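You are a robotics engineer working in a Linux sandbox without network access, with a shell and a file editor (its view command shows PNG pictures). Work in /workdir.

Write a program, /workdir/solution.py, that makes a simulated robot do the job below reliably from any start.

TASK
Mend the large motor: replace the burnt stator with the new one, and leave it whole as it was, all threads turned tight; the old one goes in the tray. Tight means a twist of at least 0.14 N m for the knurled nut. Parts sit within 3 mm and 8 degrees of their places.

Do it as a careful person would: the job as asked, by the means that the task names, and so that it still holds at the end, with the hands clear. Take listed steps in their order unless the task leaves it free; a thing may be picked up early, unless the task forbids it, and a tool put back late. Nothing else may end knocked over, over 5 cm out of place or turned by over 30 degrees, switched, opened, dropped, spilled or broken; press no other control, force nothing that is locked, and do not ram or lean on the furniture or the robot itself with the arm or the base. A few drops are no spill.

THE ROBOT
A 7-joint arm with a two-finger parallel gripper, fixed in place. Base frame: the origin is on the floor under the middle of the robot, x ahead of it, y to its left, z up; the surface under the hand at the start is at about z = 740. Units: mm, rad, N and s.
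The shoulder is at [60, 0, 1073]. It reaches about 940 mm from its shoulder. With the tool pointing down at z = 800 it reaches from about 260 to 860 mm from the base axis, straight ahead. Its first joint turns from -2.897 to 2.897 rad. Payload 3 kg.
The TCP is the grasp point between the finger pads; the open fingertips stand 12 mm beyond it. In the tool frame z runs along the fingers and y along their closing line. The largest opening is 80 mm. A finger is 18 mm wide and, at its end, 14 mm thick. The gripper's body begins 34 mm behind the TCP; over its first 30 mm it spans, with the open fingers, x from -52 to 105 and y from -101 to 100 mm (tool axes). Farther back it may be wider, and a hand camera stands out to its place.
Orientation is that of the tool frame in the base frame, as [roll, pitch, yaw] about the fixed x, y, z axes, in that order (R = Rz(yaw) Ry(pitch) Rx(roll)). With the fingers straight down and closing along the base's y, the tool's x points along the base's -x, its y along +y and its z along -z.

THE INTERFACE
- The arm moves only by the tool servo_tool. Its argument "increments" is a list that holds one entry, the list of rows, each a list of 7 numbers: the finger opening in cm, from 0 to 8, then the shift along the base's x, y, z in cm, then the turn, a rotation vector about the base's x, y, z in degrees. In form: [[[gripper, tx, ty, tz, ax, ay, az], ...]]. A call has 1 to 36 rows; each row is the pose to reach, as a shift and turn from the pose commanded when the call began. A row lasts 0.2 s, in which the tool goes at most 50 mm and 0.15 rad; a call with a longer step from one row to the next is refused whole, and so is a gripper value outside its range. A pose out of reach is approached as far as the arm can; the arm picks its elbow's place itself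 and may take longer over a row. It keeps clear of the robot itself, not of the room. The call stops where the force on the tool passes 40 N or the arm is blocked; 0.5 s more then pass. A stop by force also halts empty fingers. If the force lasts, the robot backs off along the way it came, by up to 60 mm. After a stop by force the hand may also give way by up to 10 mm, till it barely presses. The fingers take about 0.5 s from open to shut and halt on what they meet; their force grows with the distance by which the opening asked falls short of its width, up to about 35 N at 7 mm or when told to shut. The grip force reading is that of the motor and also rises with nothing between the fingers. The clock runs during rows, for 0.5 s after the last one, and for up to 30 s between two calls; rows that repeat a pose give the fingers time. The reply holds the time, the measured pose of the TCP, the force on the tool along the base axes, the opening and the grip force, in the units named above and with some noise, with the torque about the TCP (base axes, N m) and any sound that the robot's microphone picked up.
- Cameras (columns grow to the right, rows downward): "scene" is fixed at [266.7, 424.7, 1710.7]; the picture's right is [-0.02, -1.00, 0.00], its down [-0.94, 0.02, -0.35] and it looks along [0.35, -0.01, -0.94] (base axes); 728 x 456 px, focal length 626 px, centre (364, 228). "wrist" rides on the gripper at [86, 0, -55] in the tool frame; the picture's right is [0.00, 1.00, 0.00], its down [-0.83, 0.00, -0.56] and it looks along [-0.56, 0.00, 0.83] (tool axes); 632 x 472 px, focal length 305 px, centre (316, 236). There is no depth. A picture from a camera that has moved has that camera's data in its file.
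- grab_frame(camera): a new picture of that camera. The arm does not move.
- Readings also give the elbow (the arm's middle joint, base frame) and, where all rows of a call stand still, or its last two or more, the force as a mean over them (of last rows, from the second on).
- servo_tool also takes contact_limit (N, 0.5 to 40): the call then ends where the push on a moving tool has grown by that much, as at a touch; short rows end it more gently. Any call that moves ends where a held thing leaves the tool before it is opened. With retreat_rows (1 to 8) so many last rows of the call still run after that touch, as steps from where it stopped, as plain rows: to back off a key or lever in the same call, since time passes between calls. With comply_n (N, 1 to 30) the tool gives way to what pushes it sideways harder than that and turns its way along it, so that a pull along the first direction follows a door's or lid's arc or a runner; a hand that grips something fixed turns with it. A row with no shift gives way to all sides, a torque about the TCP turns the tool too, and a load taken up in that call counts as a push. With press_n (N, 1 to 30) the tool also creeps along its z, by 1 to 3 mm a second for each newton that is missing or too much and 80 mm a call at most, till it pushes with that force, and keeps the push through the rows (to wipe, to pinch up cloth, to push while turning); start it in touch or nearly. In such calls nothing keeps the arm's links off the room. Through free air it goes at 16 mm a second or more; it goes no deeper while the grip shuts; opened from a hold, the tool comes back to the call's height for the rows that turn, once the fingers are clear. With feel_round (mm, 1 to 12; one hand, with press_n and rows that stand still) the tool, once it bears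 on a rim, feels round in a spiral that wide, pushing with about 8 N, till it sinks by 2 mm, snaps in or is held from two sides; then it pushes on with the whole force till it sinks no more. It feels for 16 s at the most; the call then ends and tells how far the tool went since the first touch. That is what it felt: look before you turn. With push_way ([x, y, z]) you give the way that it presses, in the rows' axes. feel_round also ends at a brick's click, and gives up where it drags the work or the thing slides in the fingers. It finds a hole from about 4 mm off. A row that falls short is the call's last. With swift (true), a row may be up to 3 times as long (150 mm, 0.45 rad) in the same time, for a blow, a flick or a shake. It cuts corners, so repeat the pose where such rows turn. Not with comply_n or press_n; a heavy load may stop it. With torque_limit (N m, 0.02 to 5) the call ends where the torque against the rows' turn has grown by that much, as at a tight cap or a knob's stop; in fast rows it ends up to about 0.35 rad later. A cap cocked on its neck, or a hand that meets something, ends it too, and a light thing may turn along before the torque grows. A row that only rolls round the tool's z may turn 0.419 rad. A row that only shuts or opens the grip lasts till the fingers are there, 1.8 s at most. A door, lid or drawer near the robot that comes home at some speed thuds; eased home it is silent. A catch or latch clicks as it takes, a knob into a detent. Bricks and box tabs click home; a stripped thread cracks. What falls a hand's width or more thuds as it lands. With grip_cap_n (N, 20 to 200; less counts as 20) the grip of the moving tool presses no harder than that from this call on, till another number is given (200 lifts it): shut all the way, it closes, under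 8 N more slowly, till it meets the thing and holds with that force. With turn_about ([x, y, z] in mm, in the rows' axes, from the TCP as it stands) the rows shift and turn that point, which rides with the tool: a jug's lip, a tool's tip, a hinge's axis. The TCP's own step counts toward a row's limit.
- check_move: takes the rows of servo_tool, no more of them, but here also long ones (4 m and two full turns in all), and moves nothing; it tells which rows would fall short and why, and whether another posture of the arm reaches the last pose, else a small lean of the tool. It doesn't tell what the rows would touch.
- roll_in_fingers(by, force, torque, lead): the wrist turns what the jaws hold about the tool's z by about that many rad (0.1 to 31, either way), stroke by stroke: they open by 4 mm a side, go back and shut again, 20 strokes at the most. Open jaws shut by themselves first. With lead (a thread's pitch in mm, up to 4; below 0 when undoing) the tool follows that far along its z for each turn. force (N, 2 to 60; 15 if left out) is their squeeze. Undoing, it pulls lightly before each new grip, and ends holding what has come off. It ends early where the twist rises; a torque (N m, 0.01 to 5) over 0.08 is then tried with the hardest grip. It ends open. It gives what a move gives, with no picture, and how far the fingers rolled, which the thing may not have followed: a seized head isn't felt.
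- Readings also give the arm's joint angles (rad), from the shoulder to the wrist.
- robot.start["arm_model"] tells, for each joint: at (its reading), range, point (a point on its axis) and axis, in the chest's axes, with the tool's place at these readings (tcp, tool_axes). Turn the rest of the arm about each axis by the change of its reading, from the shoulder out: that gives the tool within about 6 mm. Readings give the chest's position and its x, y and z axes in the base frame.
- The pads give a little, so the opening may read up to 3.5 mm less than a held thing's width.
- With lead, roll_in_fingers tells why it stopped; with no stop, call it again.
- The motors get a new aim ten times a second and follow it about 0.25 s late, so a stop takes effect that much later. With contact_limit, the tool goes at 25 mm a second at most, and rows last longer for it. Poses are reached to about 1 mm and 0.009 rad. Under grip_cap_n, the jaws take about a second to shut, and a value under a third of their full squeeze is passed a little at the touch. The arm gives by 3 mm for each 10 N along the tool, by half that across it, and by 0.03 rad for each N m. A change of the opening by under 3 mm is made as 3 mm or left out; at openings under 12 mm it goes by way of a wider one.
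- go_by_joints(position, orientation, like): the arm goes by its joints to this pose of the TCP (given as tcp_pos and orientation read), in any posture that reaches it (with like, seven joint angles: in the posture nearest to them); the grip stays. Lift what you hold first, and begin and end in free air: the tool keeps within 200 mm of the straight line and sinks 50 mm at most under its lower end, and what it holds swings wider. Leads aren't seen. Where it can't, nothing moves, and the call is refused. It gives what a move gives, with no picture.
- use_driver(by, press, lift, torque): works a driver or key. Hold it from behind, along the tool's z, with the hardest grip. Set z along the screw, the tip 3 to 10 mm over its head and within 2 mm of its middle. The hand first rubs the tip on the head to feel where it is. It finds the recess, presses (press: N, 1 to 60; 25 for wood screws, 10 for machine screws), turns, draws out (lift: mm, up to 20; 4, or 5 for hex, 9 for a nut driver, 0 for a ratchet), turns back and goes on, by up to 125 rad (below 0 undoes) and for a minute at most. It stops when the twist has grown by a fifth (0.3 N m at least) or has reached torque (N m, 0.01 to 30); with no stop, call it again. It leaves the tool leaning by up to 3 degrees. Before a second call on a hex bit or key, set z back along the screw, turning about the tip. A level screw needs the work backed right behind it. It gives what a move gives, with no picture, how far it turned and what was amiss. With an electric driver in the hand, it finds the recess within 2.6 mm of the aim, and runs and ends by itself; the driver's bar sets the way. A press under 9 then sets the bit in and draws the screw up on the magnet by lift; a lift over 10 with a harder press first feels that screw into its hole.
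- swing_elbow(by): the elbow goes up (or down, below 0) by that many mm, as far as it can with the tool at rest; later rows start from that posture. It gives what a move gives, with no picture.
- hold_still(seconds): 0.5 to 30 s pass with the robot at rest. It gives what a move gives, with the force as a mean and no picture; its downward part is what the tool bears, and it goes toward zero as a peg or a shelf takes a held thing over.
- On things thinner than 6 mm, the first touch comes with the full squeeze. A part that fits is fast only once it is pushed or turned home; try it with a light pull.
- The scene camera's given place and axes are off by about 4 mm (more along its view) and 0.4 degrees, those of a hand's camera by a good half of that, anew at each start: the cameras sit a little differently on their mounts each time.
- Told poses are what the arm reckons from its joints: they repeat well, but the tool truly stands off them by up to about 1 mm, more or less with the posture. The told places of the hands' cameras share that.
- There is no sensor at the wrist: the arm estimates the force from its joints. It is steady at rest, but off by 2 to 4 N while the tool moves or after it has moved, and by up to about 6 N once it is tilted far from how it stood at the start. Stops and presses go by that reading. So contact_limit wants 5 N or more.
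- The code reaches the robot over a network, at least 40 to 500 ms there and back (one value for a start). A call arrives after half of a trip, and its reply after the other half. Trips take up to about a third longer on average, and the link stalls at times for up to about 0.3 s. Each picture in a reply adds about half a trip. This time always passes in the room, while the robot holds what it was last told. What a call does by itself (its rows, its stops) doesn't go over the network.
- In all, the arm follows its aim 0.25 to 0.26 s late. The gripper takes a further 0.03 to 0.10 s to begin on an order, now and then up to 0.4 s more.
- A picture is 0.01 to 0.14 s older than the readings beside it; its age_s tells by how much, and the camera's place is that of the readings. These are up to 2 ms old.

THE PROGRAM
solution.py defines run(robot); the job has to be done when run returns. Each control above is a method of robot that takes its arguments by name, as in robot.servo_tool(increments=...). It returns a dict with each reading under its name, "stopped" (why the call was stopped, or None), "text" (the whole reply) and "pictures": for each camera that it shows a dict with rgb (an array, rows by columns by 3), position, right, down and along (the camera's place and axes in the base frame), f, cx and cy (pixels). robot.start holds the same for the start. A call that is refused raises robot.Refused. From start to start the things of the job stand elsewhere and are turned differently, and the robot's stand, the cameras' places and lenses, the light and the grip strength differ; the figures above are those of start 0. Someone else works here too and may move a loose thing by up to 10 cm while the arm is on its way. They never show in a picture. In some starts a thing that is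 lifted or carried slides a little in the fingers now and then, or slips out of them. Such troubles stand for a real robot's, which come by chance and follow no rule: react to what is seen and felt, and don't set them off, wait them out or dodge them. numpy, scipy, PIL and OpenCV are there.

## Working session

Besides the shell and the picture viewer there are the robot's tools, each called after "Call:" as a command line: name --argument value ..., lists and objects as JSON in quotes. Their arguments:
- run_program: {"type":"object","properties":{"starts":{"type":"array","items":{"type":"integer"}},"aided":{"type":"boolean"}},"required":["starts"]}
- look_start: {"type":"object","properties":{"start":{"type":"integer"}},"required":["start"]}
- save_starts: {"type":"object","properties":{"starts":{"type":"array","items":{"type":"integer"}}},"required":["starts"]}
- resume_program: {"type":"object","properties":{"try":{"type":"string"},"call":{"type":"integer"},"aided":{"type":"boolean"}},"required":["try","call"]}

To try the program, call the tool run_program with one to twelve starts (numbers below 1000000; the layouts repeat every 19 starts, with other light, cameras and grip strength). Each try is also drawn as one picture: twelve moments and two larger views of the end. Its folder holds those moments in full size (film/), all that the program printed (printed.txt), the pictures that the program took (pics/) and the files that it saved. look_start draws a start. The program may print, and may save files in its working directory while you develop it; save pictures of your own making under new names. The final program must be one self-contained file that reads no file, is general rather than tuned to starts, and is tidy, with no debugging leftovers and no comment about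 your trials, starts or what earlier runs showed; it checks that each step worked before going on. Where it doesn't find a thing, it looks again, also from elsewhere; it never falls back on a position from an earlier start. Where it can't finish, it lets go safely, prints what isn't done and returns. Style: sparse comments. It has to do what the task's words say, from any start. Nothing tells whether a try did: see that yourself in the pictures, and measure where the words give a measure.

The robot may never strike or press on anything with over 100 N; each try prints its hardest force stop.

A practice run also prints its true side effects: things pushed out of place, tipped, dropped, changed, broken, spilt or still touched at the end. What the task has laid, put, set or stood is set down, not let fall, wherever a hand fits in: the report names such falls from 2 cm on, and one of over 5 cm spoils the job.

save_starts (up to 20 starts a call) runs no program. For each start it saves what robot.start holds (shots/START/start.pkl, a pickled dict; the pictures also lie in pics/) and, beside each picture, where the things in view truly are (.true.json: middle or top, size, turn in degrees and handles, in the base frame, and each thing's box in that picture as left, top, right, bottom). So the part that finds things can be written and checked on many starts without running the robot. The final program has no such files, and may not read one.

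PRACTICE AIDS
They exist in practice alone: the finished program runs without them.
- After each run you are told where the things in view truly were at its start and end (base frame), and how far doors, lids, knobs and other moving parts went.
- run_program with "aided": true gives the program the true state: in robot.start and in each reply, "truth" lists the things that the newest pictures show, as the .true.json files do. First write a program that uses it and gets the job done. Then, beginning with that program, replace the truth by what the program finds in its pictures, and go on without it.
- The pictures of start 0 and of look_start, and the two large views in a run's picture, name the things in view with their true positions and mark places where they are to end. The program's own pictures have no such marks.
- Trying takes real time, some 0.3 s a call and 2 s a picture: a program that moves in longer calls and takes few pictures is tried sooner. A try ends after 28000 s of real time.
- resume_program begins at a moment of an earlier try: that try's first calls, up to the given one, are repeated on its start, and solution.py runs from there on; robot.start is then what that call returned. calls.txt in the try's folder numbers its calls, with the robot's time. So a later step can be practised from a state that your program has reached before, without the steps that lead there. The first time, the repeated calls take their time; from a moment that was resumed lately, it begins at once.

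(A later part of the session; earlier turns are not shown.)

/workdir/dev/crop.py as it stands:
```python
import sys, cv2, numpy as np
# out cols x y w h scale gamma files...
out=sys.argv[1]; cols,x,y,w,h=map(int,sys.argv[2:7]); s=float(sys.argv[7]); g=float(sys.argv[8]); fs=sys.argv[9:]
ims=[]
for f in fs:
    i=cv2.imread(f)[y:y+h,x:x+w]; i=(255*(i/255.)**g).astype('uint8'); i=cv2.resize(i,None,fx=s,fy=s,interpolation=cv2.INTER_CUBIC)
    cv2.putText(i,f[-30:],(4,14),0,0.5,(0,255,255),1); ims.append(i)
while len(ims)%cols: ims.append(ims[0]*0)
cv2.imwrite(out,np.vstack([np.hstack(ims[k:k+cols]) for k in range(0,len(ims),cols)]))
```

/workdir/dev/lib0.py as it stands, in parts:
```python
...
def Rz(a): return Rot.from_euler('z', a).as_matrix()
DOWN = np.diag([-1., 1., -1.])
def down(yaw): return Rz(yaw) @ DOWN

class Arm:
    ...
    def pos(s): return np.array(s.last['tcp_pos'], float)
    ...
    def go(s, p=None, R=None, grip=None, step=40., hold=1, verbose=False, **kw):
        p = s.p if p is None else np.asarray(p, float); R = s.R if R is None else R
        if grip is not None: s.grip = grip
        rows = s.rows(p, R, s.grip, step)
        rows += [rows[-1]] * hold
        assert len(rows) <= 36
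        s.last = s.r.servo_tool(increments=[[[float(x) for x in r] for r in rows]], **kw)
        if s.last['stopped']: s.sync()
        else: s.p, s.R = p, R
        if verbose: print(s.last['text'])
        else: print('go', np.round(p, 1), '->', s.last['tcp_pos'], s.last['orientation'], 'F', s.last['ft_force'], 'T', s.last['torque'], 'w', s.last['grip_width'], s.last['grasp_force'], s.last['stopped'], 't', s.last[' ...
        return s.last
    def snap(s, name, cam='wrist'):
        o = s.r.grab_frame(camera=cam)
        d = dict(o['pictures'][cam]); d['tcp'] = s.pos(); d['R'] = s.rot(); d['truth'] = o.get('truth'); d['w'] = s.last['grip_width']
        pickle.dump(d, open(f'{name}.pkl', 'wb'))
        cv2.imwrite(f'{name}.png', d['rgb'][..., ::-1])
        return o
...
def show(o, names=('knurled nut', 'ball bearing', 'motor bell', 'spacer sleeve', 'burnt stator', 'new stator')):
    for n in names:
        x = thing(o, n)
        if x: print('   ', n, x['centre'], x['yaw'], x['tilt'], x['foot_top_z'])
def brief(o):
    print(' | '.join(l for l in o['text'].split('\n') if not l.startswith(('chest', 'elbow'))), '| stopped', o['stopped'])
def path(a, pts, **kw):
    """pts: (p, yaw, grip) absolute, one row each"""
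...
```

Call:
resume_program --try "004_start0" --call 60 --aided true

```text
start 0: the program ran to its end; ended at 250 s after 68 calls; force stops 1, the hardest at 40 N; side effects: mr burnt is still touched; picture: runs/005_start0/film.png
truly, at the start (base frame, mm): new stator middle [507.0, 568.0, 752.0], turned -61.0 degrees; motor bell middle [520.0, 431.0, 783.0], turned -45.0 degrees; ball bearing middle [520.0, 431.0, 804.0], turned -45.0 degrees; knurled nut middle [520.0, 431.0, 817.0], turned -45.0 degrees; burnt stator middle [514.0, 426.0, 771.0], turned -45.0 degrees; scrap top [660.0, 359.0, 744.0], turned -39.0 degrees; yellow plug middle [257.0, 614.0, 745.0], turned -45.0 degrees; yellow plug middle [286.0, 586.0, 745.0], turned -45.0 degrees; yellow plug middle [314.0, 557.0, 745.0], turned -45.0 degrees; charging lead middle [330.0, 687.0, 743.0]; charging lead middle [358.0, 658.0, 743.0]; charging lead middle [387.0, 630.0, 743.0]; yellow plug middle [403.0, 760.0, 745.0], turned -45.0 degrees; yellow plug middle [431.0, 731.0, 745.0], turned -45.0 degrees; yellow plug middle [459.0, 703.0, 745.0], turned -45.0 degrees
truly, at the end (base frame, mm): new stator middle [507.0, 568.0, 752.0], turned -61.0 degrees; motor bell middle [265.0, 374.0, 757.0], turned -45.0 degrees; knurled nut middle [322.0, 431.0, 747.0], turned -93.0 degrees; burnt stator middle [514.0, 425.0, 845.0], turned -45.0 degrees; scrap top [660.0, 359.0, 744.0], turned -39.0 degrees; tray middle [660.0, 359.0, 752.0], turned -39.0 degrees; charging lead middle [387.0, 630.0, 743.0]; yellow plug middle [314.0, 557.0, 745.0], turned -45.0 degrees; yellow plug middle [459.0, 703.0, 745.0], turned -45.0 degrees; charging lead middle [358.0, 658.0, 743.0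]; yellow plug middle [286.0, 586.0, 745.0], turned -45.0 degrees; motor leaflet middle [738.0, 667.0, 873.0], turned -41.0 degrees; yellow plug middle [431.0, 731.0, 745.0], turned -45.0 degrees; charging lead middle [330.0, 687.0, 743.0]; yellow plug middle [403.0, 760.0, 745.0], turned -45.0 degrees
-0.03, 0.02] w 16.1 35.2 None t 224.7 []
    spacer sleeve [520.0, 430.0, 854.0] -45.0 0 [848.0, 860.0]
go [420.8 332.2 860. ] -> [420.3, 332.1, 860.0] [-3.141, 0.003, -2.355] F [2.7, -0.5, -2.1] T [0.12, 0.28, 0.05] w 16.1 34.8 None t 226.7 []
go [420.8 332.2 761. ] -> [420.5, 331.8, 760.7] [-3.141, 0.003, -2.355] F [-0.8, 0.0, 0.3] T [-0.02, 0.09, 0.17] w 16.1 34.5 None t 228.2 []
go [420.8 332.2 748. ] -> [420.4, 331.5, 752.5] [-3.141, 0.003, -2.355] F [-1.1, -0.6, -0.3] T [0.07, 0.12, 0.28] w 16.1 35.4 stopped in row 7: the force on the tool changed by as much as was asked; the commanded pose now lies on the row's line, as far along as the tool got t 230.4 []
go [420.4 331.5 752.5] -> [420.4, 331.6, 752.6] [-3.141, 0.003, -2.355] F [-1.1, -0.5, -0.5] T [0.05, 0.11, 0.28] w 33.1 0.2 None t 231.9 []
go [420.8 332.2 790. ] -> [421.1, 332.3, 789.9] [-3.141, 0.003, -2.355] F [-1.0, 0.5, -2.9] T [-0.02, 0.22, 0.08] w 33.1 0.1 None t 233.0 []
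    spacer sleeve [421.0, 331.0, 746.0] -45.0 0 [740.0, 752.0]
go [420.8 332.2 860. ] -> [420.6, 332.7, 860.6] [-3.141, 0.003, -2.355] F [-1.0, 1.1, -2.3] T [0.04, -0.01, -0.08] w 33.1 0.1 None t 234.9 []
go [519.8 431.2 860. ] -> [520.6, 432.2, 859.4] [-3.142, -0.002, -2.353] F [0.3, -1.0, -1.4] T [0.02, 0.08, -0.05] w 55.2 0.1 None t 236.6 []
go [519.8 431.2 835. ] -> [519.7, 431.8, 835.2] [-3.142, -0.002, -2.353] F [1.3, -0.4, -0.7] T [0.16, 0.1, 0.1] w 55.2 0.0 None t 237.7 []
go [519.8 431.2 778. ] -> [520.0, 431.9, 785.9] [-3.141, -0.002, -2.354] F [-1.1, -0.9, -1.1] T [0.32, 0.0, 0.15] w 55.2 0.0 stopped in row 7: the force on the tool passed its limit at 40 N (the readings are from after the stop); the commanded pose is now the measured one t 240.1 []
go [520.  431.9 785.9] -> [520.1, 431.7, 785.9] [-3.141, -0.002, -2.354] F [-1.0, -0.8, -1.1] T [0.31, 0.03, 0.14] w 40.3 35.6 None t 241.8 []
go [519.8 431.2 782. ] -> [520.3, 431.8, 785.9] [-3.141, -0.002, -2.354] F [-3.1, -2.8, 7.0] T [0.25, 0.1, 0.14] w 40.3 34.9 None t 243.3 []
go [519.8 431.2 786. ] -> [520.3, 431.4, 785.9] [-3.14, -0.002, -2.354] F [-1.0, -1.4, -1.1] T [0.31, 0.01, 0.15] w 40.3 35.0 None t 244.8 []
go [519.8 431.2 794. ] -> [519.4, 431.3, 794.1] [-3.14, -0.002, -2.354] F [-0.5, -0.1, -1.7] T [0.29, -0.02, -0.05] w 40.3 34.7 None t 246.8 []
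go [519.8 431.2 860. ] -> [519.4, 431.3, 859.9] [-3.14, -0.002, -2.352] F [-0.5, -2.0, -2.7] T [0.12, -0.05, -0.06] w 40.3 35.3 None t 249.5 []
    burnt stator [514.0, 425.0, 845.0] -45.0 0 [832.0, 858.0]
```

```bash
cd /workdir; ls runs; cut -c1-160 runs/005*/printed.txt | sed 's/\[3.1[0-9]*, /[/; s/\[-3.1[0-9]*, /[/; s/T \[[^]]*\]//; s/None//; s/\[\]//'
```

```text
002_start0
003_start0
004_start0
005_start0
go [321.8 431.2 860. ] -> [321.2, 431.2, 860.3] [0.0, -2.361] F [1.4, -0.2, -2.8]  w 26.9 35.2  t 153.6 
go [321.8 431.2 761. ] -> [321.6, 430.6, 760.8] [0.0, -2.361] F [0.3, -1.5, -1.9]  w 26.9 34.5  t 155.2 
go [321.8 431.2 748. ] -> [322.1, 431.7, 752.5] [0.0, -2.363] F [1.3, -0.5, -0.5]  w 26.9 34.8 stopped in row 8: the force on the to
go [322.1 431.7 752.5] -> [322.1, 431.7, 752.5] [0.0, -2.363] F [1.6, -0.4, -1.3]  w 43.7 0.0  t 158.9 
go [321.8 431.2 790. ] -> [321.9, 430.9, 790.3] [0.0, -2.361] F [-0.5, -1.7, -0.2]  w 43.7 0.2  t 160.1 
    knurled nut [322.0, 431.0, 747.0] -93.0 0 [740.0, 755.0]
go [321.8 431.2 860. ] -> [321.7, 431.0, 859.6] [0.0, -2.363] F [-0.5, -1.5, -1.3]  w 43.7 0.0  t 161.8 
go [519.8 431.2 860. ] -> [520.1, 430.6, 859.6] [0.002, -2.361] F [-0.5, -1.5, -0.3]  w 35.8 0.0  t 163.9 
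go [519.8 431.2 835. ] -> [519.8, 431.2, 835.2] [0.002, -2.36] F [0.7, -0.7, -0.1]  w 35.8 0.0  t 165.1 
go [519.8 431.2 813. ] -> [519.9, 430.7, 812.5] [0.002, -2.361] F [-0.3, 0.1, -0.1]  w 35.8 0.0  t 166.9 
go [519.8 431.2 813. ] -> [519.8, 430.7, 812.3] [0.002, -2.361] F [-0.2, -0.1, 0.0]  w 21.1 35.2  t 168.6 
go [519.8 431.2 817. ] -> [519.7, 430.8, 816.6] [0.002, -2.36] F [-0.5, 0.5, -0.9]  w 21.1 35.4  t 170.2 
go [519.8 431.2 821. ] -> [519.6, 430.8, 820.8] [0.002, -2.36] F [0.1, 0.2, -1.5]  w 21.1 34.8  t 171.7 
go [519.8 431.2 829. ] -> [519.5, 430.8, 829.0] [0.002, -2.36] F [-0.2, -1.7, -1.9]  w 21.1 35.0  t 173.6 
go [519.8 431.2 860. ] -> [520.0, 430.9, 860.3] [0.002, -2.36] F [-0.4, -0.8, -1.1]  w 21.1 34.4  t 175.3 
    ball bearing [520.0, 430.0, 852.0] -45.0 0 [848.0, 857.0]
go [371.3 381.7 860. ] -> [371.4, 381.8, 860.3] [0.002, -2.36] F [0.0, -1.1, -1.3]  w 21.1 34.8  t 177.4 
go [371.3 381.7 761. ] -> [371.3, 381.9, 761.0] [0.002, -2.361] F [0.3, 0.0, -0.1]  w 21.1 35.8  t 178.9 
go [371.3 381.7 748. ] -> [371.3, 381.7, 752.6] [0.002, -2.36] F [-0.5, -0.4, 0.6]  w 21.1 35.0 stopped in row 7: the force on the to
go [371.3 381.7 752.6] -> [371.3, 381.7, 752.6] [0.002, -2.361] F [-0.4, -0.2, 0.1]  w 37.9 0.0  t 182.6 
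go [371.3 381.7 790. ] -> [371.4, 381.4, 789.6] [0.002, -2.36] F [0.8, 0.6, -1.2]  w 37.9 0.1  t 183.8 
    ball bearing [372.0, 382.0, 744.0] -45.0 0 [740.0, 749.0]
go [371.3 381.7 860. ] -> [371.2, 381.4, 859.4] [0.002, -2.36] F [0.6, 0.0, -0.3]  w 37.9 0.2  t 185.5 
go [519.8 431.2 860. ] -> [520.0, 430.5, 860.1] [-0.003, -2.355] F [0.3, 0.0, -1.0]  w 64.1 0.2  t 187.2 
go [519.8 431.2 835. ] -> [519.4, 431.0, 835.0] [-0.003, -2.355] F [-0.1, -1.3, -1.1]  w 64.1 0.0  t 188.3 
go [519.8 431.2 792. ] -> [520.2, 430.6, 791.7] [-0.003, -2.355] F [-1.1, -0.7, -0.2]  w 64.1 0.1  t 190.6 
go [519.8 431.2 792. ] -> [520.0, 430.7, 791.9] [-0.002, -2.355] F [-1.5, -0.3, -0.3]  w 49.7 34.6  t 192.3 
go [519.8 431.2 796. ] -> [519.8, 430.6, 795.2] [-0.003, -2.355] F [-2.7, -1.2, -1.4]  w 49.7 35.0  t 193.8 
go [519.8 431.2 800. ] -> [519.8, 430.6, 799.9] [-0.003, -2.355] F [-2.2, -1.0, -2.2]  w 49.7 35.5  t 195.4 
go [519.8 431.2 808. ] -> [519.9, 430.7, 807.8] [-0.003, -2.355] F [-1.6, 0.5, -2.2]  w 49.7 34.5  t 197.3 
go [519.8 431.2 860. ] -> [520.0, 430.7, 859.6] [-0.004, -2.353] F [0.8, -0.3, -2.7]  w 49.7 35.0  t 199.6 
    motor bell [520.0, 430.0, 851.0] -45.0 0 [834.0, 868.0]
go [265.2 374.6 860. ] -> [264.9, 374.2, 859.9] [-0.002, -2.353] F [1.7, -1.0, -1.6]  w 49.7 35.5  t 202.2 
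go [265.2 374.6 774. ] -> [265.4, 374.5, 773.3] [-0.004, -2.354] F [0.3, 0.4, -1.6]  w 49.7 35.0  t 203.8 
go [265.2 374.6 761. ] -> [265.5, 374.7, 765.9] [-0.004, -2.354] F [-0.1, 0.3, 0.0]  w 49.7 35.2 stopped in row 7: the force on the 
go [265.5 374.7 765.9] -> [265.6, 374.7, 765.9] [-0.002, -2.354] F [-0.2, 1.0, -0.5]  w 65.8 0.1  t 207.3 
go [265.2 374.6 790. ] -> [264.5, 374.6, 789.8] [-0.002, -2.354] F [-0.2, -0.1, -2.1]  w 65.8 0.0  t 208.7 
    motor bell [265.0, 374.0, 757.0] -45.0 0 [740.0, 774.0]
go [265.2 374.6 860. ] -> [264.6, 374.2, 859.9] [-0.002, -2.354] F [-0.3, 0.5, -3.4]  w 65.8 0.1  t 210.3 
go [519.8 431.2 860. ] -> [519.4, 430.5, 859.6] [0.002, -2.355] F [-0.7, 0.1, -0.8]  w 30.7 0.0  t 212.7 
go [519.8 431.2 835. ] -> [519.7, 430.6, 835.1] [0.003, -2.355] F [-0.6, -0.9, -2.6]  w 30.7 0.0  t 213.8 
go [519.8 431.2 797. ] -> [519.9, 430.8, 796.3] [0.003, -2.355] F [1.2, -0.4, 0.9]  w 30.7 0.0  t 215.8 
go [519.8 431.2 797. ] -> [519.9, 430.8, 796.2] [0.003, -2.355] F [1.3, -0.5, 0.9]  w 16.1 34.3  t 217.6 
go [519.8 431.2 801. ] -> [519.8, 430.8, 800.4] [0.003, -2.355] F [0.7, -1.0, 0.7]  w 16.1 35.1  t 219.1 
go [519.8 431.2 805. ] -> [519.6, 430.8, 805.1] [0.003, -2.355] F [0.4, -0.9, 0.2]  w 16.1 34.9  t 220.6 
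go [519.8 431.2 813. ] -> [519.9, 430.5, 812.9] [0.003, -2.355] F [-1.4, -2.3, 0.1]  w 16.1 35.0  t 222.6 
go [519.8 431.2 860. ] -> [519.5, 430.3, 860.0] [0.003, -2.355] F [-0.1, 0.4, -0.5]  w 16.1 35.2  t 224.7 
    spacer sleeve [520.0, 430.0, 854.0] -45.0 0 [848.0, 860.0]
go [420.8 332.2 860. ] -> [420.3, 332.1, 860.0] [0.003, -2.355] F [2.7, -0.5, -2.1]  w 16.1 34.8  t 226.7 
go [420.8 332.2 761. ] -> [420.5, 331.8, 760.7] [0.003, -2.355] F [-0.8, 0.0, 0.3]  w 16.1 34.5  t 228.2 
go [420.8 332.2 748. ] -> [420.4, 331.5, 752.5] [0.003, -2.355] F [-1.1, -0.6, -0.3]  w 16.1 35.4 stopped in row 7: the force on the
go [420.4 331.5 752.5] -> [420.4, 331.6, 752.6] [0.003, -2.355] F [-1.1, -0.5, -0.5]  w 33.1 0.2  t 231.9 
go [420.8 332.2 790. ] -> [421.1, 332.3, 789.9] [0.003, -2.355] F [-1.0, 0.5, -2.9]  w 33.1 0.1  t 233.0 
    spacer sleeve [421.0, 331.0, 746.0] -45.0 0 [740.0, 752.0]
go [420.8 332.2 860. ] -> [420.6, 332.7, 860.6] [0.003, -2.355] F [-1.0, 1.1, -2.3]  w 33.1 0.1  t 234.9 
go [519.8 431.2 860. ] -> [520.6, 432.2, 859.4] [-0.002, -2.353] F [0.3, -1.0, -1.4]  w 55.2 0.1  t 236.6 
go [519.8 431.2 835. ] -> [519.7, 431.8, 835.2] [-0.002, -2.353] F [1.3, -0.4, -0.7]  w 55.2 0.0  t 237.7 
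go [519.8 431.2 778. ] -> [520.0, 431.9, 785.9] [-0.002, -2.354] F [-1.1, -0.9, -1.1]  w 55.2 0.0 stopped in row 7: the force on the 
go [520.  431.9 785.9] -> [520.1, 431.7, 785.9] [-0.002, -2.354] F [-1.0, -0.8, -1.1]  w 40.3 35.6  t 241.8 
go [519.8 431.2 782. ] -> [520.3, 431.8, 785.9] [-0.002, -2.354] F [-3.1, -2.8, 7.0]  w 40.3 34.9  t 243.3 
go [519.8 431.2 786. ] -> [520.3, 431.4, 785.9] [-0.002, -2.354] F [-1.0, -1.4, -1.1]  w 40.3 35.0  t 244.8 
go [519.8 431.2 794. ] -> [519.4, 431.3, 794.1] [-0.002, -2.354] F [-0.5, -0.1, -1.7]  w 40.3 34.7  t 246.8 
go [519.8 431.2 860. ] -> [519.4, 431.3, 859.9] [-0.002, -2.352] F [-0.5, -2.0, -2.7]  w 40.3 35.3  t 249.5 
    burnt stator [514.0, 425.0, 845.0] -45.0 0 [832.0, 858.0]
```

```bash
cd /workdir/runs/005_start0; python3 ../../dev/crop.py /tmp/a.png 4 200 100 240 370 1.6 0.8 "ball bearing_0.png" "motor bell_0.png" "spacer sleeve_0.png" "burnt stator_0.png" "ball bearing_1.png" "motor bell_1.png" "spacer sleeve_1.png" "burnt stator_1.png";  python3 ../../dev/crop.py /tmp/b.png 4 220 170 200 300 1.9 0.8 *_p.png
```

```text
(no output)
```

View /tmp/a.png

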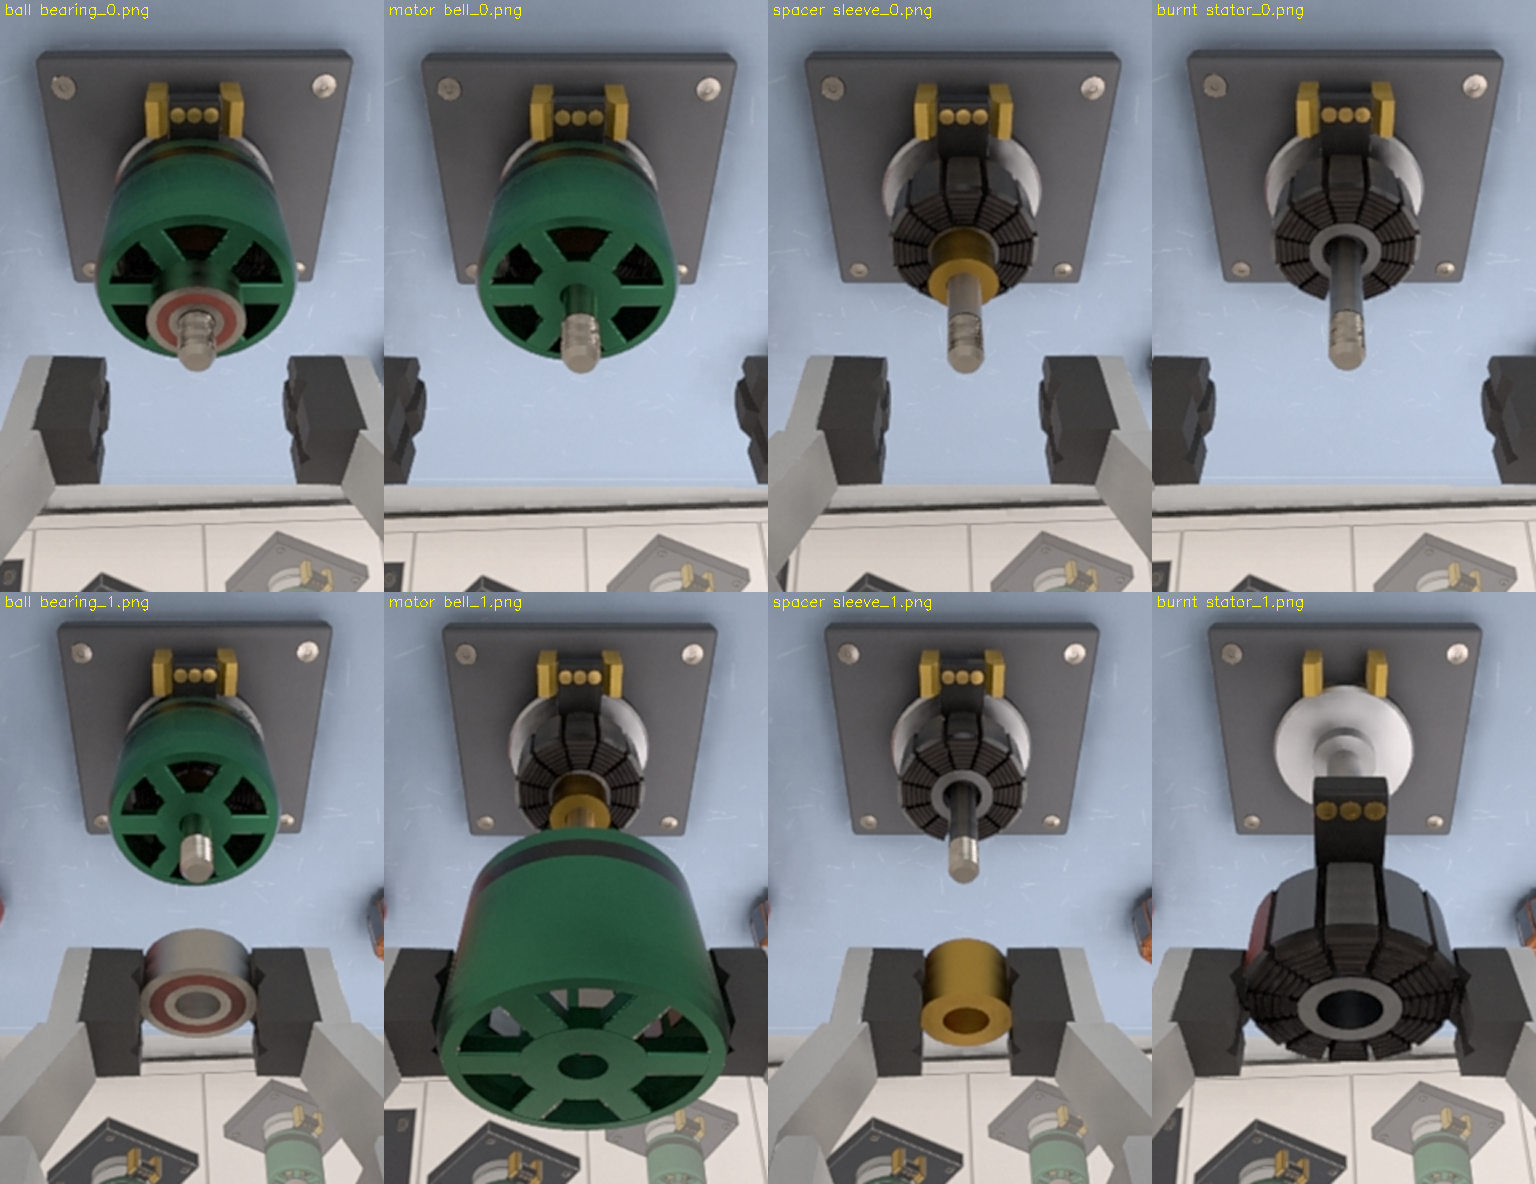

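View /tmp/b.png

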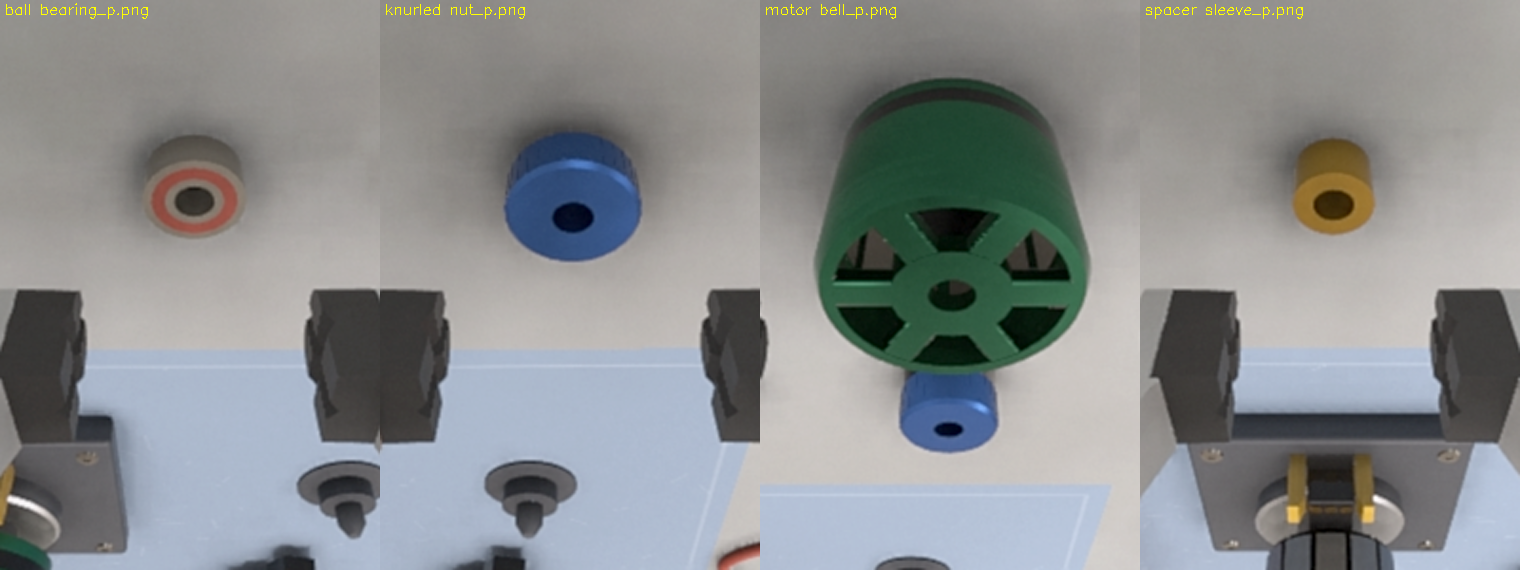

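```bash
cd /workdir; python3 - <<'EOF'
import re
s=open('dev/lib0.py').read()
s=s.replace("""print('go', np.round(p, 1), '->', s.last['tcp_pos'], s.last['orientation'], 'F', s.last['ft_force'], 'T', s.last['torque'], 'w', s.last['grip_width'], s.last['grasp_force'], s.last['stopped'], 't', s.last['clock'], list(s.last.get('pictures', {})))""","log(s.last, p)")
s=re.sub(r"    print\('path'.*\n","    log(o, a.p)\n",s)
s+='''
KNOWN = {'stopped', 'text', 'clock', 'tcp_pos', 'orientation', 'ft_force', 'mean force', 'torque', 'grip_width', 'grasp_force', 'joint angles', 'elbow', 'chest position', 'chest axes', 'truth', 'pictures', "joints allow a turn about the tool's z of", 'stops so far'}
def log(o, p):
    print(o['clock'], o['tcp_pos'], 'F', o['ft_force'], 'Tz', o['torque'][2], 'w', o['grip_width'], (o['stopped'] or '')[:60], {k: v for k, v in o.items() if k not in KNOWN} or '')
'''
open('dev/lib0.py','w').write(s)
EOF
cat dev/lib0.py > solution.py; cat >> solution.py <<'EOF'

def run(robot):
    a = Arm(robot); a.grip = 0
    M = np.array([519.7, 431.2, 0]); psi = np.radians(-45)
    y0 = psi + np.pi / 2
    W = lambda u, v, z: M + Rz(psi) @ [u, v, z]
    a.go(W(0, 0, 870), down(y0 - np.pi / 2)); a.go(W(150, 48, 870)); a.go(W(150, 48, 785)); a.snap('tray0')
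    a.go(W(150, 48, 760), step=2, contact_limit=6)
    a.go(grip=55, hold=2); a.go(W(150, 48, 860)); show(a.snap('tray1'), ['burnt stator'])
    a.go(W(0, 0, 860), grip=80); a.snap('s0')
    a.go(W(0, 0, 835), down(y0)); a.snap('s1')
    a.go(W(0, 0, 835), down(y0 + np.pi / 2)); a.snap('s2')
    a.go(W(0, 0, 860), down(y0))
    th = np.radians(-61); t = np.array([np.sin(th), -np.cos(th), 0]); tl = np.radians(10); Z = np.array([0, 0, 1.])
    n = np.cos(tl) * Z - np.sin(tl) * t; t1 = np.cos(tl) * t + np.sin(tl) * Z
    top = np.array([507, 568, 752.]) - 7 * t1 + 13 * n
    R = np.stack([t1, np.cross(-n, t1), -n], 1)
    a.go(top + 100 * n, R)
    for k, an in enumerate((90, -90, -45, 0)):
        a.go(top + 75 * n, Rot.from_rotvec(n * np.radians(an)).as_matrix() @ R); a.snap(f'ns{k}')
    a.go(top + 20 * n, R, grip=56); a.snap('ns4')
    a.go(top + 3.5 * n, step=5); a.snap('ns5'); a.go(grip=0, hold=3); a.go(top + 100 * n); show(a.snap('ns6'), ['new stator'])
    a.go(W(0, 0, 865), down(y0)); a.go(W(0, 0, 853)); show(a.snap('ns7'), ['new stator'])
    for z in (840, 825, 810, 797, 780):
        a.go(W(0, 0, z), step=3, contact_limit=8)
        if a.last['stopped']: break
    show(a.snap('ns8'), ['new stator'])
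EOF
```

```text
(no output)
```

Call:
resume_program --try "005_start0" --call 128 --aided true

```text
start 0: the program ran to its end; ended at 315 s after 40 calls; force stops 1, the hardest at 40 N; side effects: mr stator is still touched; picture: runs/006_start0/film.png
truly, at the start (base frame, mm): new stator middle [507.0, 568.0, 752.0], turned -61.0 degrees; motor bell middle [520.0, 431.0, 783.0], turned -45.0 degrees; ball bearing middle [520.0, 431.0, 804.0], turned -45.0 degrees; knurled nut middle [520.0, 431.0, 817.0], turned -45.0 degrees; burnt stator middle [514.0, 426.0, 771.0], turned -45.0 degrees; scrap top [660.0, 359.0, 744.0], turned -39.0 degrees; yellow plug middle [257.0, 614.0, 745.0], turned -45.0 degrees; yellow plug middle [286.0, 586.0, 745.0], turned -45.0 degrees; yellow plug middle [314.0, 557.0, 745.0], turned -45.0 degrees; charging lead middle [330.0, 687.0, 743.0]; charging lead middle [358.0, 658.0, 743.0]; charging lead middle [387.0, 630.0, 743.0]; yellow plug middle [403.0, 760.0, 745.0], turned -45.0 degrees; yellow plug middle [431.0, 731.0, 745.0], turned -45.0 degrees; yellow plug middle [459.0, 703.0, 745.0], turned -45.0 degrees
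truly, at the end (base frame, mm): new stator middle [514.0, 426.0, 771.0], turned -45.0 degrees; motor bell middle [265.0, 374.0, 757.0], turned -45.0 degrees; knurled nut middle [322.0, 431.0, 747.0], turned -93.0 degrees; burnt stator middle [654.0, 365.0, 756.0], turned -135.0 degrees; scrap top [660.0, 359.0, 744.0], turned -39.0 degrees; tray middle [660.0, 359.0, 752.0], turned -39.0 degrees; charging lead middle [387.0, 630.0, 743.0]; yellow plug middle [314.0, 557.0, 745.0], turned -45.0 degrees; yellow plug middle [459.0, 703.0, 745.0], turned -45.0 degrees; charging lead middle [358.0, 658.0, 743.0]; yellow plug middle [286.0, 586.0, 745.0], turned -45.0 degrees; motor leaflet middle [738.0, 667.0, 873.0], turned -41.0 degrees; yellow plug middle [431.0, 731.0, 745.0], turned -45.0 degrees; charging lead middle [330.0, 687.0, 743.0]; yellow plug middle [403.0, 760.0, 745.0], turned -45.0 degrees
253.4 [519.3, 430.9, 869.9] F [-0.6, -1.4, -2.2] Tz 0.03 w 40.3  
255.3 [659.2, 358.8, 869.9] F [-0.1, 0.4, -3.3] Tz 0.01 w 40.3  
256.8 [659.6, 358.9, 784.9] F [-0.5, -0.8, -0.7] Tz 0.0 w 40.3  
260.0 [660.4, 358.7, 770.4] F [0.3, 0.8, -1.9] Tz 0.0 w 40.3 stopped in row 11: the force on the tool changed by as much  {'stopped in row 11': "the force on the tool changed by as much as was asked; the commanded pose now lies on the row's line, as far along as the tool got"}
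261.6 [659.6, 358.8, 770.9] F [0.2, -0.1, -0.3] Tz -0.01 w 55.2  
263.1 [659.5, 359.4, 860.9] F [-1.9, -0.7, -0.1] Tz -0.13 w 55.2  
    burnt stator [654.0, 365.0, 756.0] -135.0 10 [738.0, 773.0]
265.4 [518.4, 431.5, 860.2] F [-0.8, -0.5, -1.4] Tz 0.02 w 79.9  
269.2 [519.4, 431.6, 834.9] F [-1.2, -0.8, 0.3] Tz 0.05 w 79.9  
273.1 [519.3, 431.9, 835.3] F [0.4, -2.1, -0.9] Tz 0.05 w 79.9  
277.0 [518.6, 432.0, 860.8] F [-0.3, -0.5, -1.2] Tz -0.23 w 79.9  
278.9 [529.1, 581.7, 862.4] F [0.0, -1.8, -1.3] Tz -0.1 w 79.9  
282.4 [526.1, 579.8, 837.6] F [-0.9, -0.4, -2.9] Tz -0.05 w 79.9  
288.7 [525.4, 578.9, 838.4] F [-1.2, -1.4, -1.2] Tz -0.17 w 79.9  
291.3 [525.8, 579.4, 837.6] F [2.0, 1.5, -1.5] Tz 0.06 w 79.9  
293.9 [525.4, 579.3, 838.2] F [-0.1, -0.2, -2.3] Tz 0.08 w 79.9  
295.7 [517.1, 574.9, 783.8] F [-1.3, -0.8, -0.4] Tz 0.02 w 55.9  
297.7 [515.1, 573.0, 767.2] F [0.7, -1.0, -1.9] Tz -0.08 w 55.9  
299.8 [515.2, 572.9, 767.2] F [0.7, -0.9, -2.1] Tz -0.09 w 40.1  
301.3 [529.9, 580.8, 862.0] F [-0.5, -0.2, -5.1] Tz 0.05 w 40.1  
    new stator [521.0, 576.0, 847.0] -61.0 10 [829.0, 864.0]
303.6 [518.9, 431.1, 865.7] F [-1.2, -0.8, -2.1] Tz -0.16 w 40.1  
304.7 [519.0, 431.4, 853.4] F [-0.7, -2.5, -2.5] Tz -0.12 w 40.1  
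    new stator [514.0, 426.0, 836.0] -45.0 0 [823.0, 849.0]
307.0 [519.0, 431.4, 840.5] F [-1.1, -2.2, -2.2] Tz 0.04 w 40.1  
308.9 [519.3, 431.5, 825.8] F [-0.1, -1.8, -2.3] Tz 0.13 w 40.1  
310.8 [519.4, 431.9, 810.0] F [-0.4, -1.4, -2.2] Tz 0.04 w 40.1  
312.8 [519.3, 431.3, 797.2] F [-1.2, -1.0, -2.5] Tz 0.18 w 40.1  
314.6 [519.5, 431.5, 788.0] F [-1.6, -3.0, -0.2] Tz 0.28 w 40.1 stopped in row 5: the force on the tool changed by as much a {'stopped in row 5': "the force on the tool changed by as much as was asked; the commanded pose now lies on the row's line, as far along as the tool got"}
    new stator [514.0, 426.0, 771.0] -45.0 0 [758.0, 784.0]
```

```bash
cd /workdir; tail -2 runs/005*/calls.txt; head -c 1500 runs/006*/printed.txt
```

```text
127 249.5 s servo_tool
128 249.7 s grab_frame
253.4 [519.3, 430.9, 869.9] F [-0.6, -1.4, -2.2] Tz 0.03 w 40.3  
255.3 [659.2, 358.8, 869.9] F [-0.1, 0.4, -3.3] Tz 0.01 w 40.3  
256.8 [659.6, 358.9, 784.9] F [-0.5, -0.8, -0.7] Tz 0.0 w 40.3  
260.0 [660.4, 358.7, 770.4] F [0.3, 0.8, -1.9] Tz 0.0 w 40.3 stopped in row 11: the force on the tool changed by as much  {'stopped in row 11': "the force on the tool changed by as much as was asked; the commanded pose now lies on the row's line, as far along as the tool got"}
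261.6 [659.6, 358.8, 770.9] F [0.2, -0.1, -0.3] Tz -0.01 w 55.2  
263.1 [659.5, 359.4, 860.9] F [-1.9, -0.7, -0.1] Tz -0.13 w 55.2  
    burnt stator [654.0, 365.0, 756.0] -135.0 10 [738.0, 773.0]
265.4 [518.4, 431.5, 860.2] F [-0.8, -0.5, -1.4] Tz 0.02 w 79.9  
269.2 [519.4, 431.6, 834.9] F [-1.2, -0.8, 0.3] Tz 0.05 w 79.9  
273.1 [519.3, 431.9, 835.3] F [0.4, -2.1, -0.9] Tz 0.05 w 79.9  
277.0 [518.6, 432.0, 860.8] F [-0.3, -0.5, -1.2] Tz -0.23 w 79.9  
278.9 [529.1, 581.7, 862.4] F [0.0, -1.8, -1.3] Tz -0.1 w 79.9  
282.4 [526.1, 579.8, 837.6] F [-0.9, -0.4, -2.9] Tz -0.05 w 79.9  
288.7 [525.4, 578.9, 838.4] F [-1.2, -1.4, -1.2] Tz -0.17 w 79.9  
291.3 [525.8, 579.4, 837.6] F [2.0, 1.5, -1.5] Tz 0.06 w 79.9  
293.9 [525.4, 579.3, 838.2] F [-0.1, -0.2, -2.3] Tz 0.08 w 79.9  
295.7 [517.1, 574.9, 783.8] F [-1.3, -0.8, -0.4] Tz 0.02 w 55.9  
297.7 [515.1, 573.0, 767.2] F [0.7, -1.0, -1.9] Tz -0.08 w 55.9  
299.8 [515.2, 572.9, 767.2] F [0.7, -0.9, -2.1] Tz -0.09 w 40.1  
301.3 [529.9, 580.8, 862.0] F [-0.5, -0
```

```bash
cd /workdir; sed -i "s/if k not in KNOWN}/if k not in KNOWN and not k.startswith('stopped')}/" dev/lib0.py; cat dev/lib0.py > solution.py; cat >> solution.py <<'EOF'

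def run(robot):
    a = Arm(robot); a.grip = 0
    M = np.array([519.7, 431.2, 0]); psi = np.radians(-45)
    y0 = psi + np.pi / 2
    W = lambda u, v, z: M + Rz(psi) @ [u, v, z]
    a.go(grip=56, hold=2); a.go(W(0, 0, 835), down(y0)); a.snap('st_in'); a.go(W(0, 0, 860))
    def put(P, zg, zs, w, name):
        a.go([*P, 860], grip=w + 16); a.go([*P, zg + 35]); a.snap(name + '_0'); a.go([*P, zg], step=10); a.go(grip=0, hold=3)
        a.go([*P, 860]); a.go(W(0, 0, 860)); a.go(W(0, 0, 820 + zg - 740 + 4)); show(a.snap(name + '_1'), [name])
        a.go(W(0, 0, zs - 4), step=3, contact_limit=8)
        show(a.snap(name + '_2'), [name])
        if name == 'knurled nut': return
        a.go(grip=w + 14, hold=2); a.go(W(0, 0, 835)); show(a.snap(name + '_3'), [name]); a.go(W(0, 0, 860))
    put([420.4, 331.5], 753.5, 797.5, 17, 'spacer sleeve')
    put([265.5, 374.5], 766, 792, 50, 'motor bell')
    put([371.3, 381.7], 753.5, 813.5, 22, 'ball bearing')
    put([322, 431.2], 753.5, 826, 28, 'knurled nut')
EOF
```

```text
(no output)
```

Call:
resume_program --try "006_start0" --call 168 --aided true

```text
start 0: the program ran to its end; ended at 392 s after 60 calls; force stops 0; side effects: mr nut is still touched; picture: runs/007_start0/film.png
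truly, at the start (base frame, mm): new stator middle [507.0, 568.0, 752.0], turned -61.0 degrees; motor bell middle [520.0, 431.0, 783.0], turned -45.0 degrees; ball bearing middle [520.0, 431.0, 804.0], turned -45.0 degrees; knurled nut middle [520.0, 431.0, 817.0], turned -45.0 degrees; burnt stator middle [514.0, 426.0, 771.0], turned -45.0 degrees; scrap top [660.0, 359.0, 744.0], turned -39.0 degrees; yellow plug middle [257.0, 614.0, 745.0], turned -45.0 degrees; yellow plug middle [286.0, 586.0, 745.0], turned -45.0 degrees; yellow plug middle [314.0, 557.0, 745.0], turned -45.0 degrees; charging lead middle [330.0, 687.0, 743.0]; charging lead middle [358.0, 658.0, 743.0]; charging lead middle [387.0, 630.0, 743.0]; yellow plug middle [403.0, 760.0, 745.0], turned -45.0 degrees; yellow plug middle [431.0, 731.0, 745.0], turned -45.0 degrees; yellow plug middle [459.0, 703.0, 745.0], turned -45.0 degrees
truly, at the end (base frame, mm): new stator middle [514.0, 426.0, 771.0], turned -45.0 degrees; spacer sleeve middle [519.0, 431.0, 790.0], turned -44.0 degrees; motor bell middle [520.0, 431.0, 783.0], turned -45.0 degrees; ball bearing middle [520.0, 431.0, 804.0], turned -45.0 degrees; knurled nut middle [520.0, 431.0, 825.0], turned -92.0 degrees; burnt stator middle [654.0, 365.0, 756.0], turned -135.0 degrees; scrap top [660.0, 359.0, 744.0], turned -39.0 degrees; tray middle [660.0, 359.0, 752.0], turned -39.0 degrees; charging lead middle [387.0, 630.0, 743.0]; yellow plug middle [314.0, 557.0, 745.0], turned -45.0 degrees; yellow plug middle [459.0, 703.0, 745.0], turned -45.0 degrees; charging lead middle [358.0, 658.0, 743.0]; yellow plug middle [286.0, 586.0, 745.0], turned -45.0 degrees; motor leaflet middle [738.0, 667.0, 873.0], turned -41.0 degrees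; yellow plug middle [431.0, 731.0, 745.0], turned -45.0 degrees; charging lead middle [330.0, 687.0, 743.0]

343.2 [265.3, 374.1, 765.9] F [0.9, 0.5, -1.1] Tz 0.15 w 66.0  
344.9 [265.3, 374.0, 765.6] F [1.3, 0.3, -0.8] Tz 0.15 w 49.7  
346.4 [265.4, 374.3, 859.7] F [0.5, -0.3, -3.4] Tz -0.12 w 49.7  
348.8 [520.0, 430.6, 859.3] F [-1.2, -0.4, -2.9] Tz -0.02 w 49.7  
350.0 [519.9, 430.9, 849.8] F [0.8, -0.7, -2.0] Tz 0.1 w 49.7  
    motor bell [520.0, 431.0, 841.0] -45.0 0 [824.0, 858.0]
354.6 [520.1, 431.0, 804.5] F [-2.1, -1.3, -1.5] Tz 0.14 w 49.7 stopped in row 18: the force on the tool changed by as much  
    motor bell [520.0, 431.0, 796.0] -45.0 0 [779.0, 813.0]
356.5 [520.1, 431.0, 804.5] F [-1.1, -0.2, -2.3] Tz 0.13 w 63.6  
357.6 [519.0, 431.2, 835.3] F [0.1, -0.5, -1.5] Tz 0.13 w 63.6  
    motor bell [520.0, 431.0, 783.0] -45.0 0 [766.0, 800.0]
359.1 [519.3, 431.3, 860.0] F [-0.7, -2.1, -2.2] Tz -0.01 w 63.6  
360.8 [371.3, 381.5, 860.3] F [0.0, -0.4, -0.3] Tz -0.11 w 37.7  
362.1 [371.0, 381.5, 788.8] F [0.8, 0.0, -1.2] Tz 0.14 w 37.7  
364.2 [370.7, 381.3, 753.5] F [1.0, -1.0, -0.9] Tz 0.04 w 37.7  
365.9 [370.8, 382.1, 753.7] F [0.4, -0.3, -0.7] Tz 0.01 w 21.1  
367.6 [370.8, 381.6, 859.8] F [0.2, 0.8, 0.5] Tz -0.05 w 21.1  
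369.3 [519.5, 431.2, 859.5] F [0.2, 0.2, -1.4] Tz -0.02 w 21.1  
370.4 [519.2, 431.3, 837.3] F [-1.0, -1.5, -0.3] Tz -0.05 w 21.1  
    ball bearing [519.0, 431.0, 828.0] -45.0 0 [823.0, 832.0]
373.7 [519.7, 431.4, 813.6] F [-1.8, -2.0, 0.8] Tz 0.1 w 21.1 stopped in row 11: the force on the tool changed by as much  
    ball bearing [520.0, 431.0, 805.0] -45.0 0 [800.0, 809.0]
375.6 [519.7, 431.4, 813.6] F [-1.5, -1.7, 0.2] Tz 0.09 w 36.0  
376.7 [519.5, 431.2, 834.9] F [0.5, -2.2, -1.1] Tz -0.05 w 36.0  
    ball bearing [520.0, 431.0, 804.0] -45.0 0 [800.0, 809.0]
378.1 [519.6, 431.2, 859.8] F [-0.5, 0.5, -1.7] Tz -0.05 w 36.0  
380.1 [321.4, 431.2, 860.0] F [-0.7, 0.7, -1.9] Tz -0.03 w 43.9  
381.4 [321.8, 431.4, 788.3] F [0.1, -0.8, -0.7] Tz -0.02 w 43.9  
383.4 [321.8, 431.2, 753.2] F [1.5, -0.4, -1.1] Tz 0.12 w 43.9  
385.2 [321.8, 431.2, 753.1] F [1.4, -0.6, -1.2] Tz 0.12 w 26.6  
386.7 [321.7, 431.1, 859.6] F [-1.1, -0.1, -3.4] Tz -0.05 w 26.6  
388.6 [520.1, 430.7, 859.8] F [-0.7, 0.4, -1.5] Tz 0.08 w 26.6  
389.7 [519.6, 430.5, 837.5] F [-0.9, 0.4, -0.9] Tz 0.04 w 26.6  
    knurled nut [519.0, 430.0, 832.0] -93.0 0 [824.0, 839.0]
391.6 [519.6, 431.4, 830.3] F [-2.3, -0.2, -1.1] Tz 0.11 w 26.6 stopped in row 4: the force on the tool changed by as much a 
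    knurled nut [520.0, 431.0, 825.0] -92.0 0 [817.0, 832.0]
```

```bash
cd /workdir; tail -1 runs/007*/calls.txt; grep -B1 -E "^    " runs/007*/printed.txt | grep -v '^--'
```

```text
228 391.8 s grab_frame
330.3 [519.0, 431.6, 837.2] F [-1.0, -0.7, -3.0] Tz 0.04 w 16.1  
    spacer sleeve [519.0, 431.0, 830.0] -45.0 0 [824.0, 836.0]
333.0 [519.4, 431.5, 822.3] F [-0.9, -0.7, -2.0] Tz 0.04 w 16.1 stopped in row 8: the force on the tool changed by as much a 
    spacer sleeve [520.0, 431.0, 815.0] -45.0 0 [809.0, 821.0]
336.0 [519.5, 430.8, 835.0] F [0.9, -0.2, -1.2] Tz 0.0 w 31.2  
    spacer sleeve [519.0, 431.0, 790.0] -44.0 0 [784.0, 796.0]
350.0 [519.9, 430.9, 849.8] F [0.8, -0.7, -2.0] Tz 0.1 w 49.7  
    motor bell [520.0, 431.0, 841.0] -45.0 0 [824.0, 858.0]
354.6 [520.1, 431.0, 804.5] F [-2.1, -1.3, -1.5] Tz 0.14 w 49.7 stopped in row 18: the force on the tool changed by as much  
    motor bell [520.0, 431.0, 796.0] -45.0 0 [779.0, 813.0]
357.6 [519.0, 431.2, 835.3] F [0.1, -0.5, -1.5] Tz 0.13 w 63.6  
    motor bell [520.0, 431.0, 783.0] -45.0 0 [766.0, 800.0]
370.4 [519.2, 431.3, 837.3] F [-1.0, -1.5, -0.3] Tz -0.05 w 21.1  
    ball bearing [519.0, 431.0, 828.0] -45.0 0 [823.0, 832.0]
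373.7 [519.7, 431.4, 813.6] F [-1.8, -2.0, 0.8] Tz 0.1 w 21.1 stopped in row 11: the force on the tool changed by as much  
    ball bearing [520.0, 431.0, 805.0] -45.0 0 [800.0, 809.0]
376.7 [519.5, 431.2, 834.9] F [0.5, -2.2, -1.1] Tz -0.05 w 36.0  
    ball bearing [520.0, 431.0, 804.0] -45.0 0 [800.0, 809.0]
389.7 [519.6, 430.5, 837.5] F [-0.9, 0.4, -0.9] Tz 0.04 w 26.6  
    knurled nut [519.0, 430.0, 832.0] -93.0 0 [824.0, 839.0]
391.6 [519.6, 431.4, 830.3] F [-2.3, -0.2, -1.1] Tz 0.11 w 26.6 stopped in row 4: the force on the tool changed by as much a 
    knurled nut [520.0, 431.0, 825.0] -92.0 0 [817.0, 832.0]
```

```bash
cd /workdir; cat dev/lib0.py > solution.py; cat >> solution.py <<'EOF'

def run(robot):
    a = Arm(robot); a.grip = 0
    M = np.array([519.5, 431.4, 0]); psi = np.radians(-45)
    y0 = psi + np.pi / 2
    P = lambda z: [M[0], M[1], z]
    A = np.radians(120); n = 8
    z = a.pos()[2] - 1.5
    cur = y0
    for k in range(24):
        end = y0 - A / 2
        dz = 1.25 * (cur - end) / 2 / np.pi
        pts = [(P(z - dz * i / n), down(cur + (end - cur) * i / n), 0) for i in range(1, n + 1)]
        z -= dz
        o = path(a, pts, torque_limit=0.3)
        show(o, ['knurled nut'])
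        if o['stopped']:
            brief(o); break
        z = o['tcp_pos'][2]
        cur = y0 + A / 2
        pts = [(P(z), down(end), 38)] * 2 + [(P(z), down(end + A * i / 6), 38) for i in range(1, 7)] + [(P(z), down(cur), 38)] + [(P(z), down(cur), 0)] * 3
        path(a, pts)
        z -= 0.7
    o = robot.hold_still(seconds=1); brief(o)
    for k in range(12):
        y = Rot.from_matrix(a.R @ DOWN.T).as_rotvec()[2]
        o = path(a, [(a.p, down(y - 0.03), 0)] * 3)
        print(np.degrees(y - 0.03), o['orientation'][2], o['torque']); show(o, ['knurled nut'])
EOF
```

```text
(no output)
```

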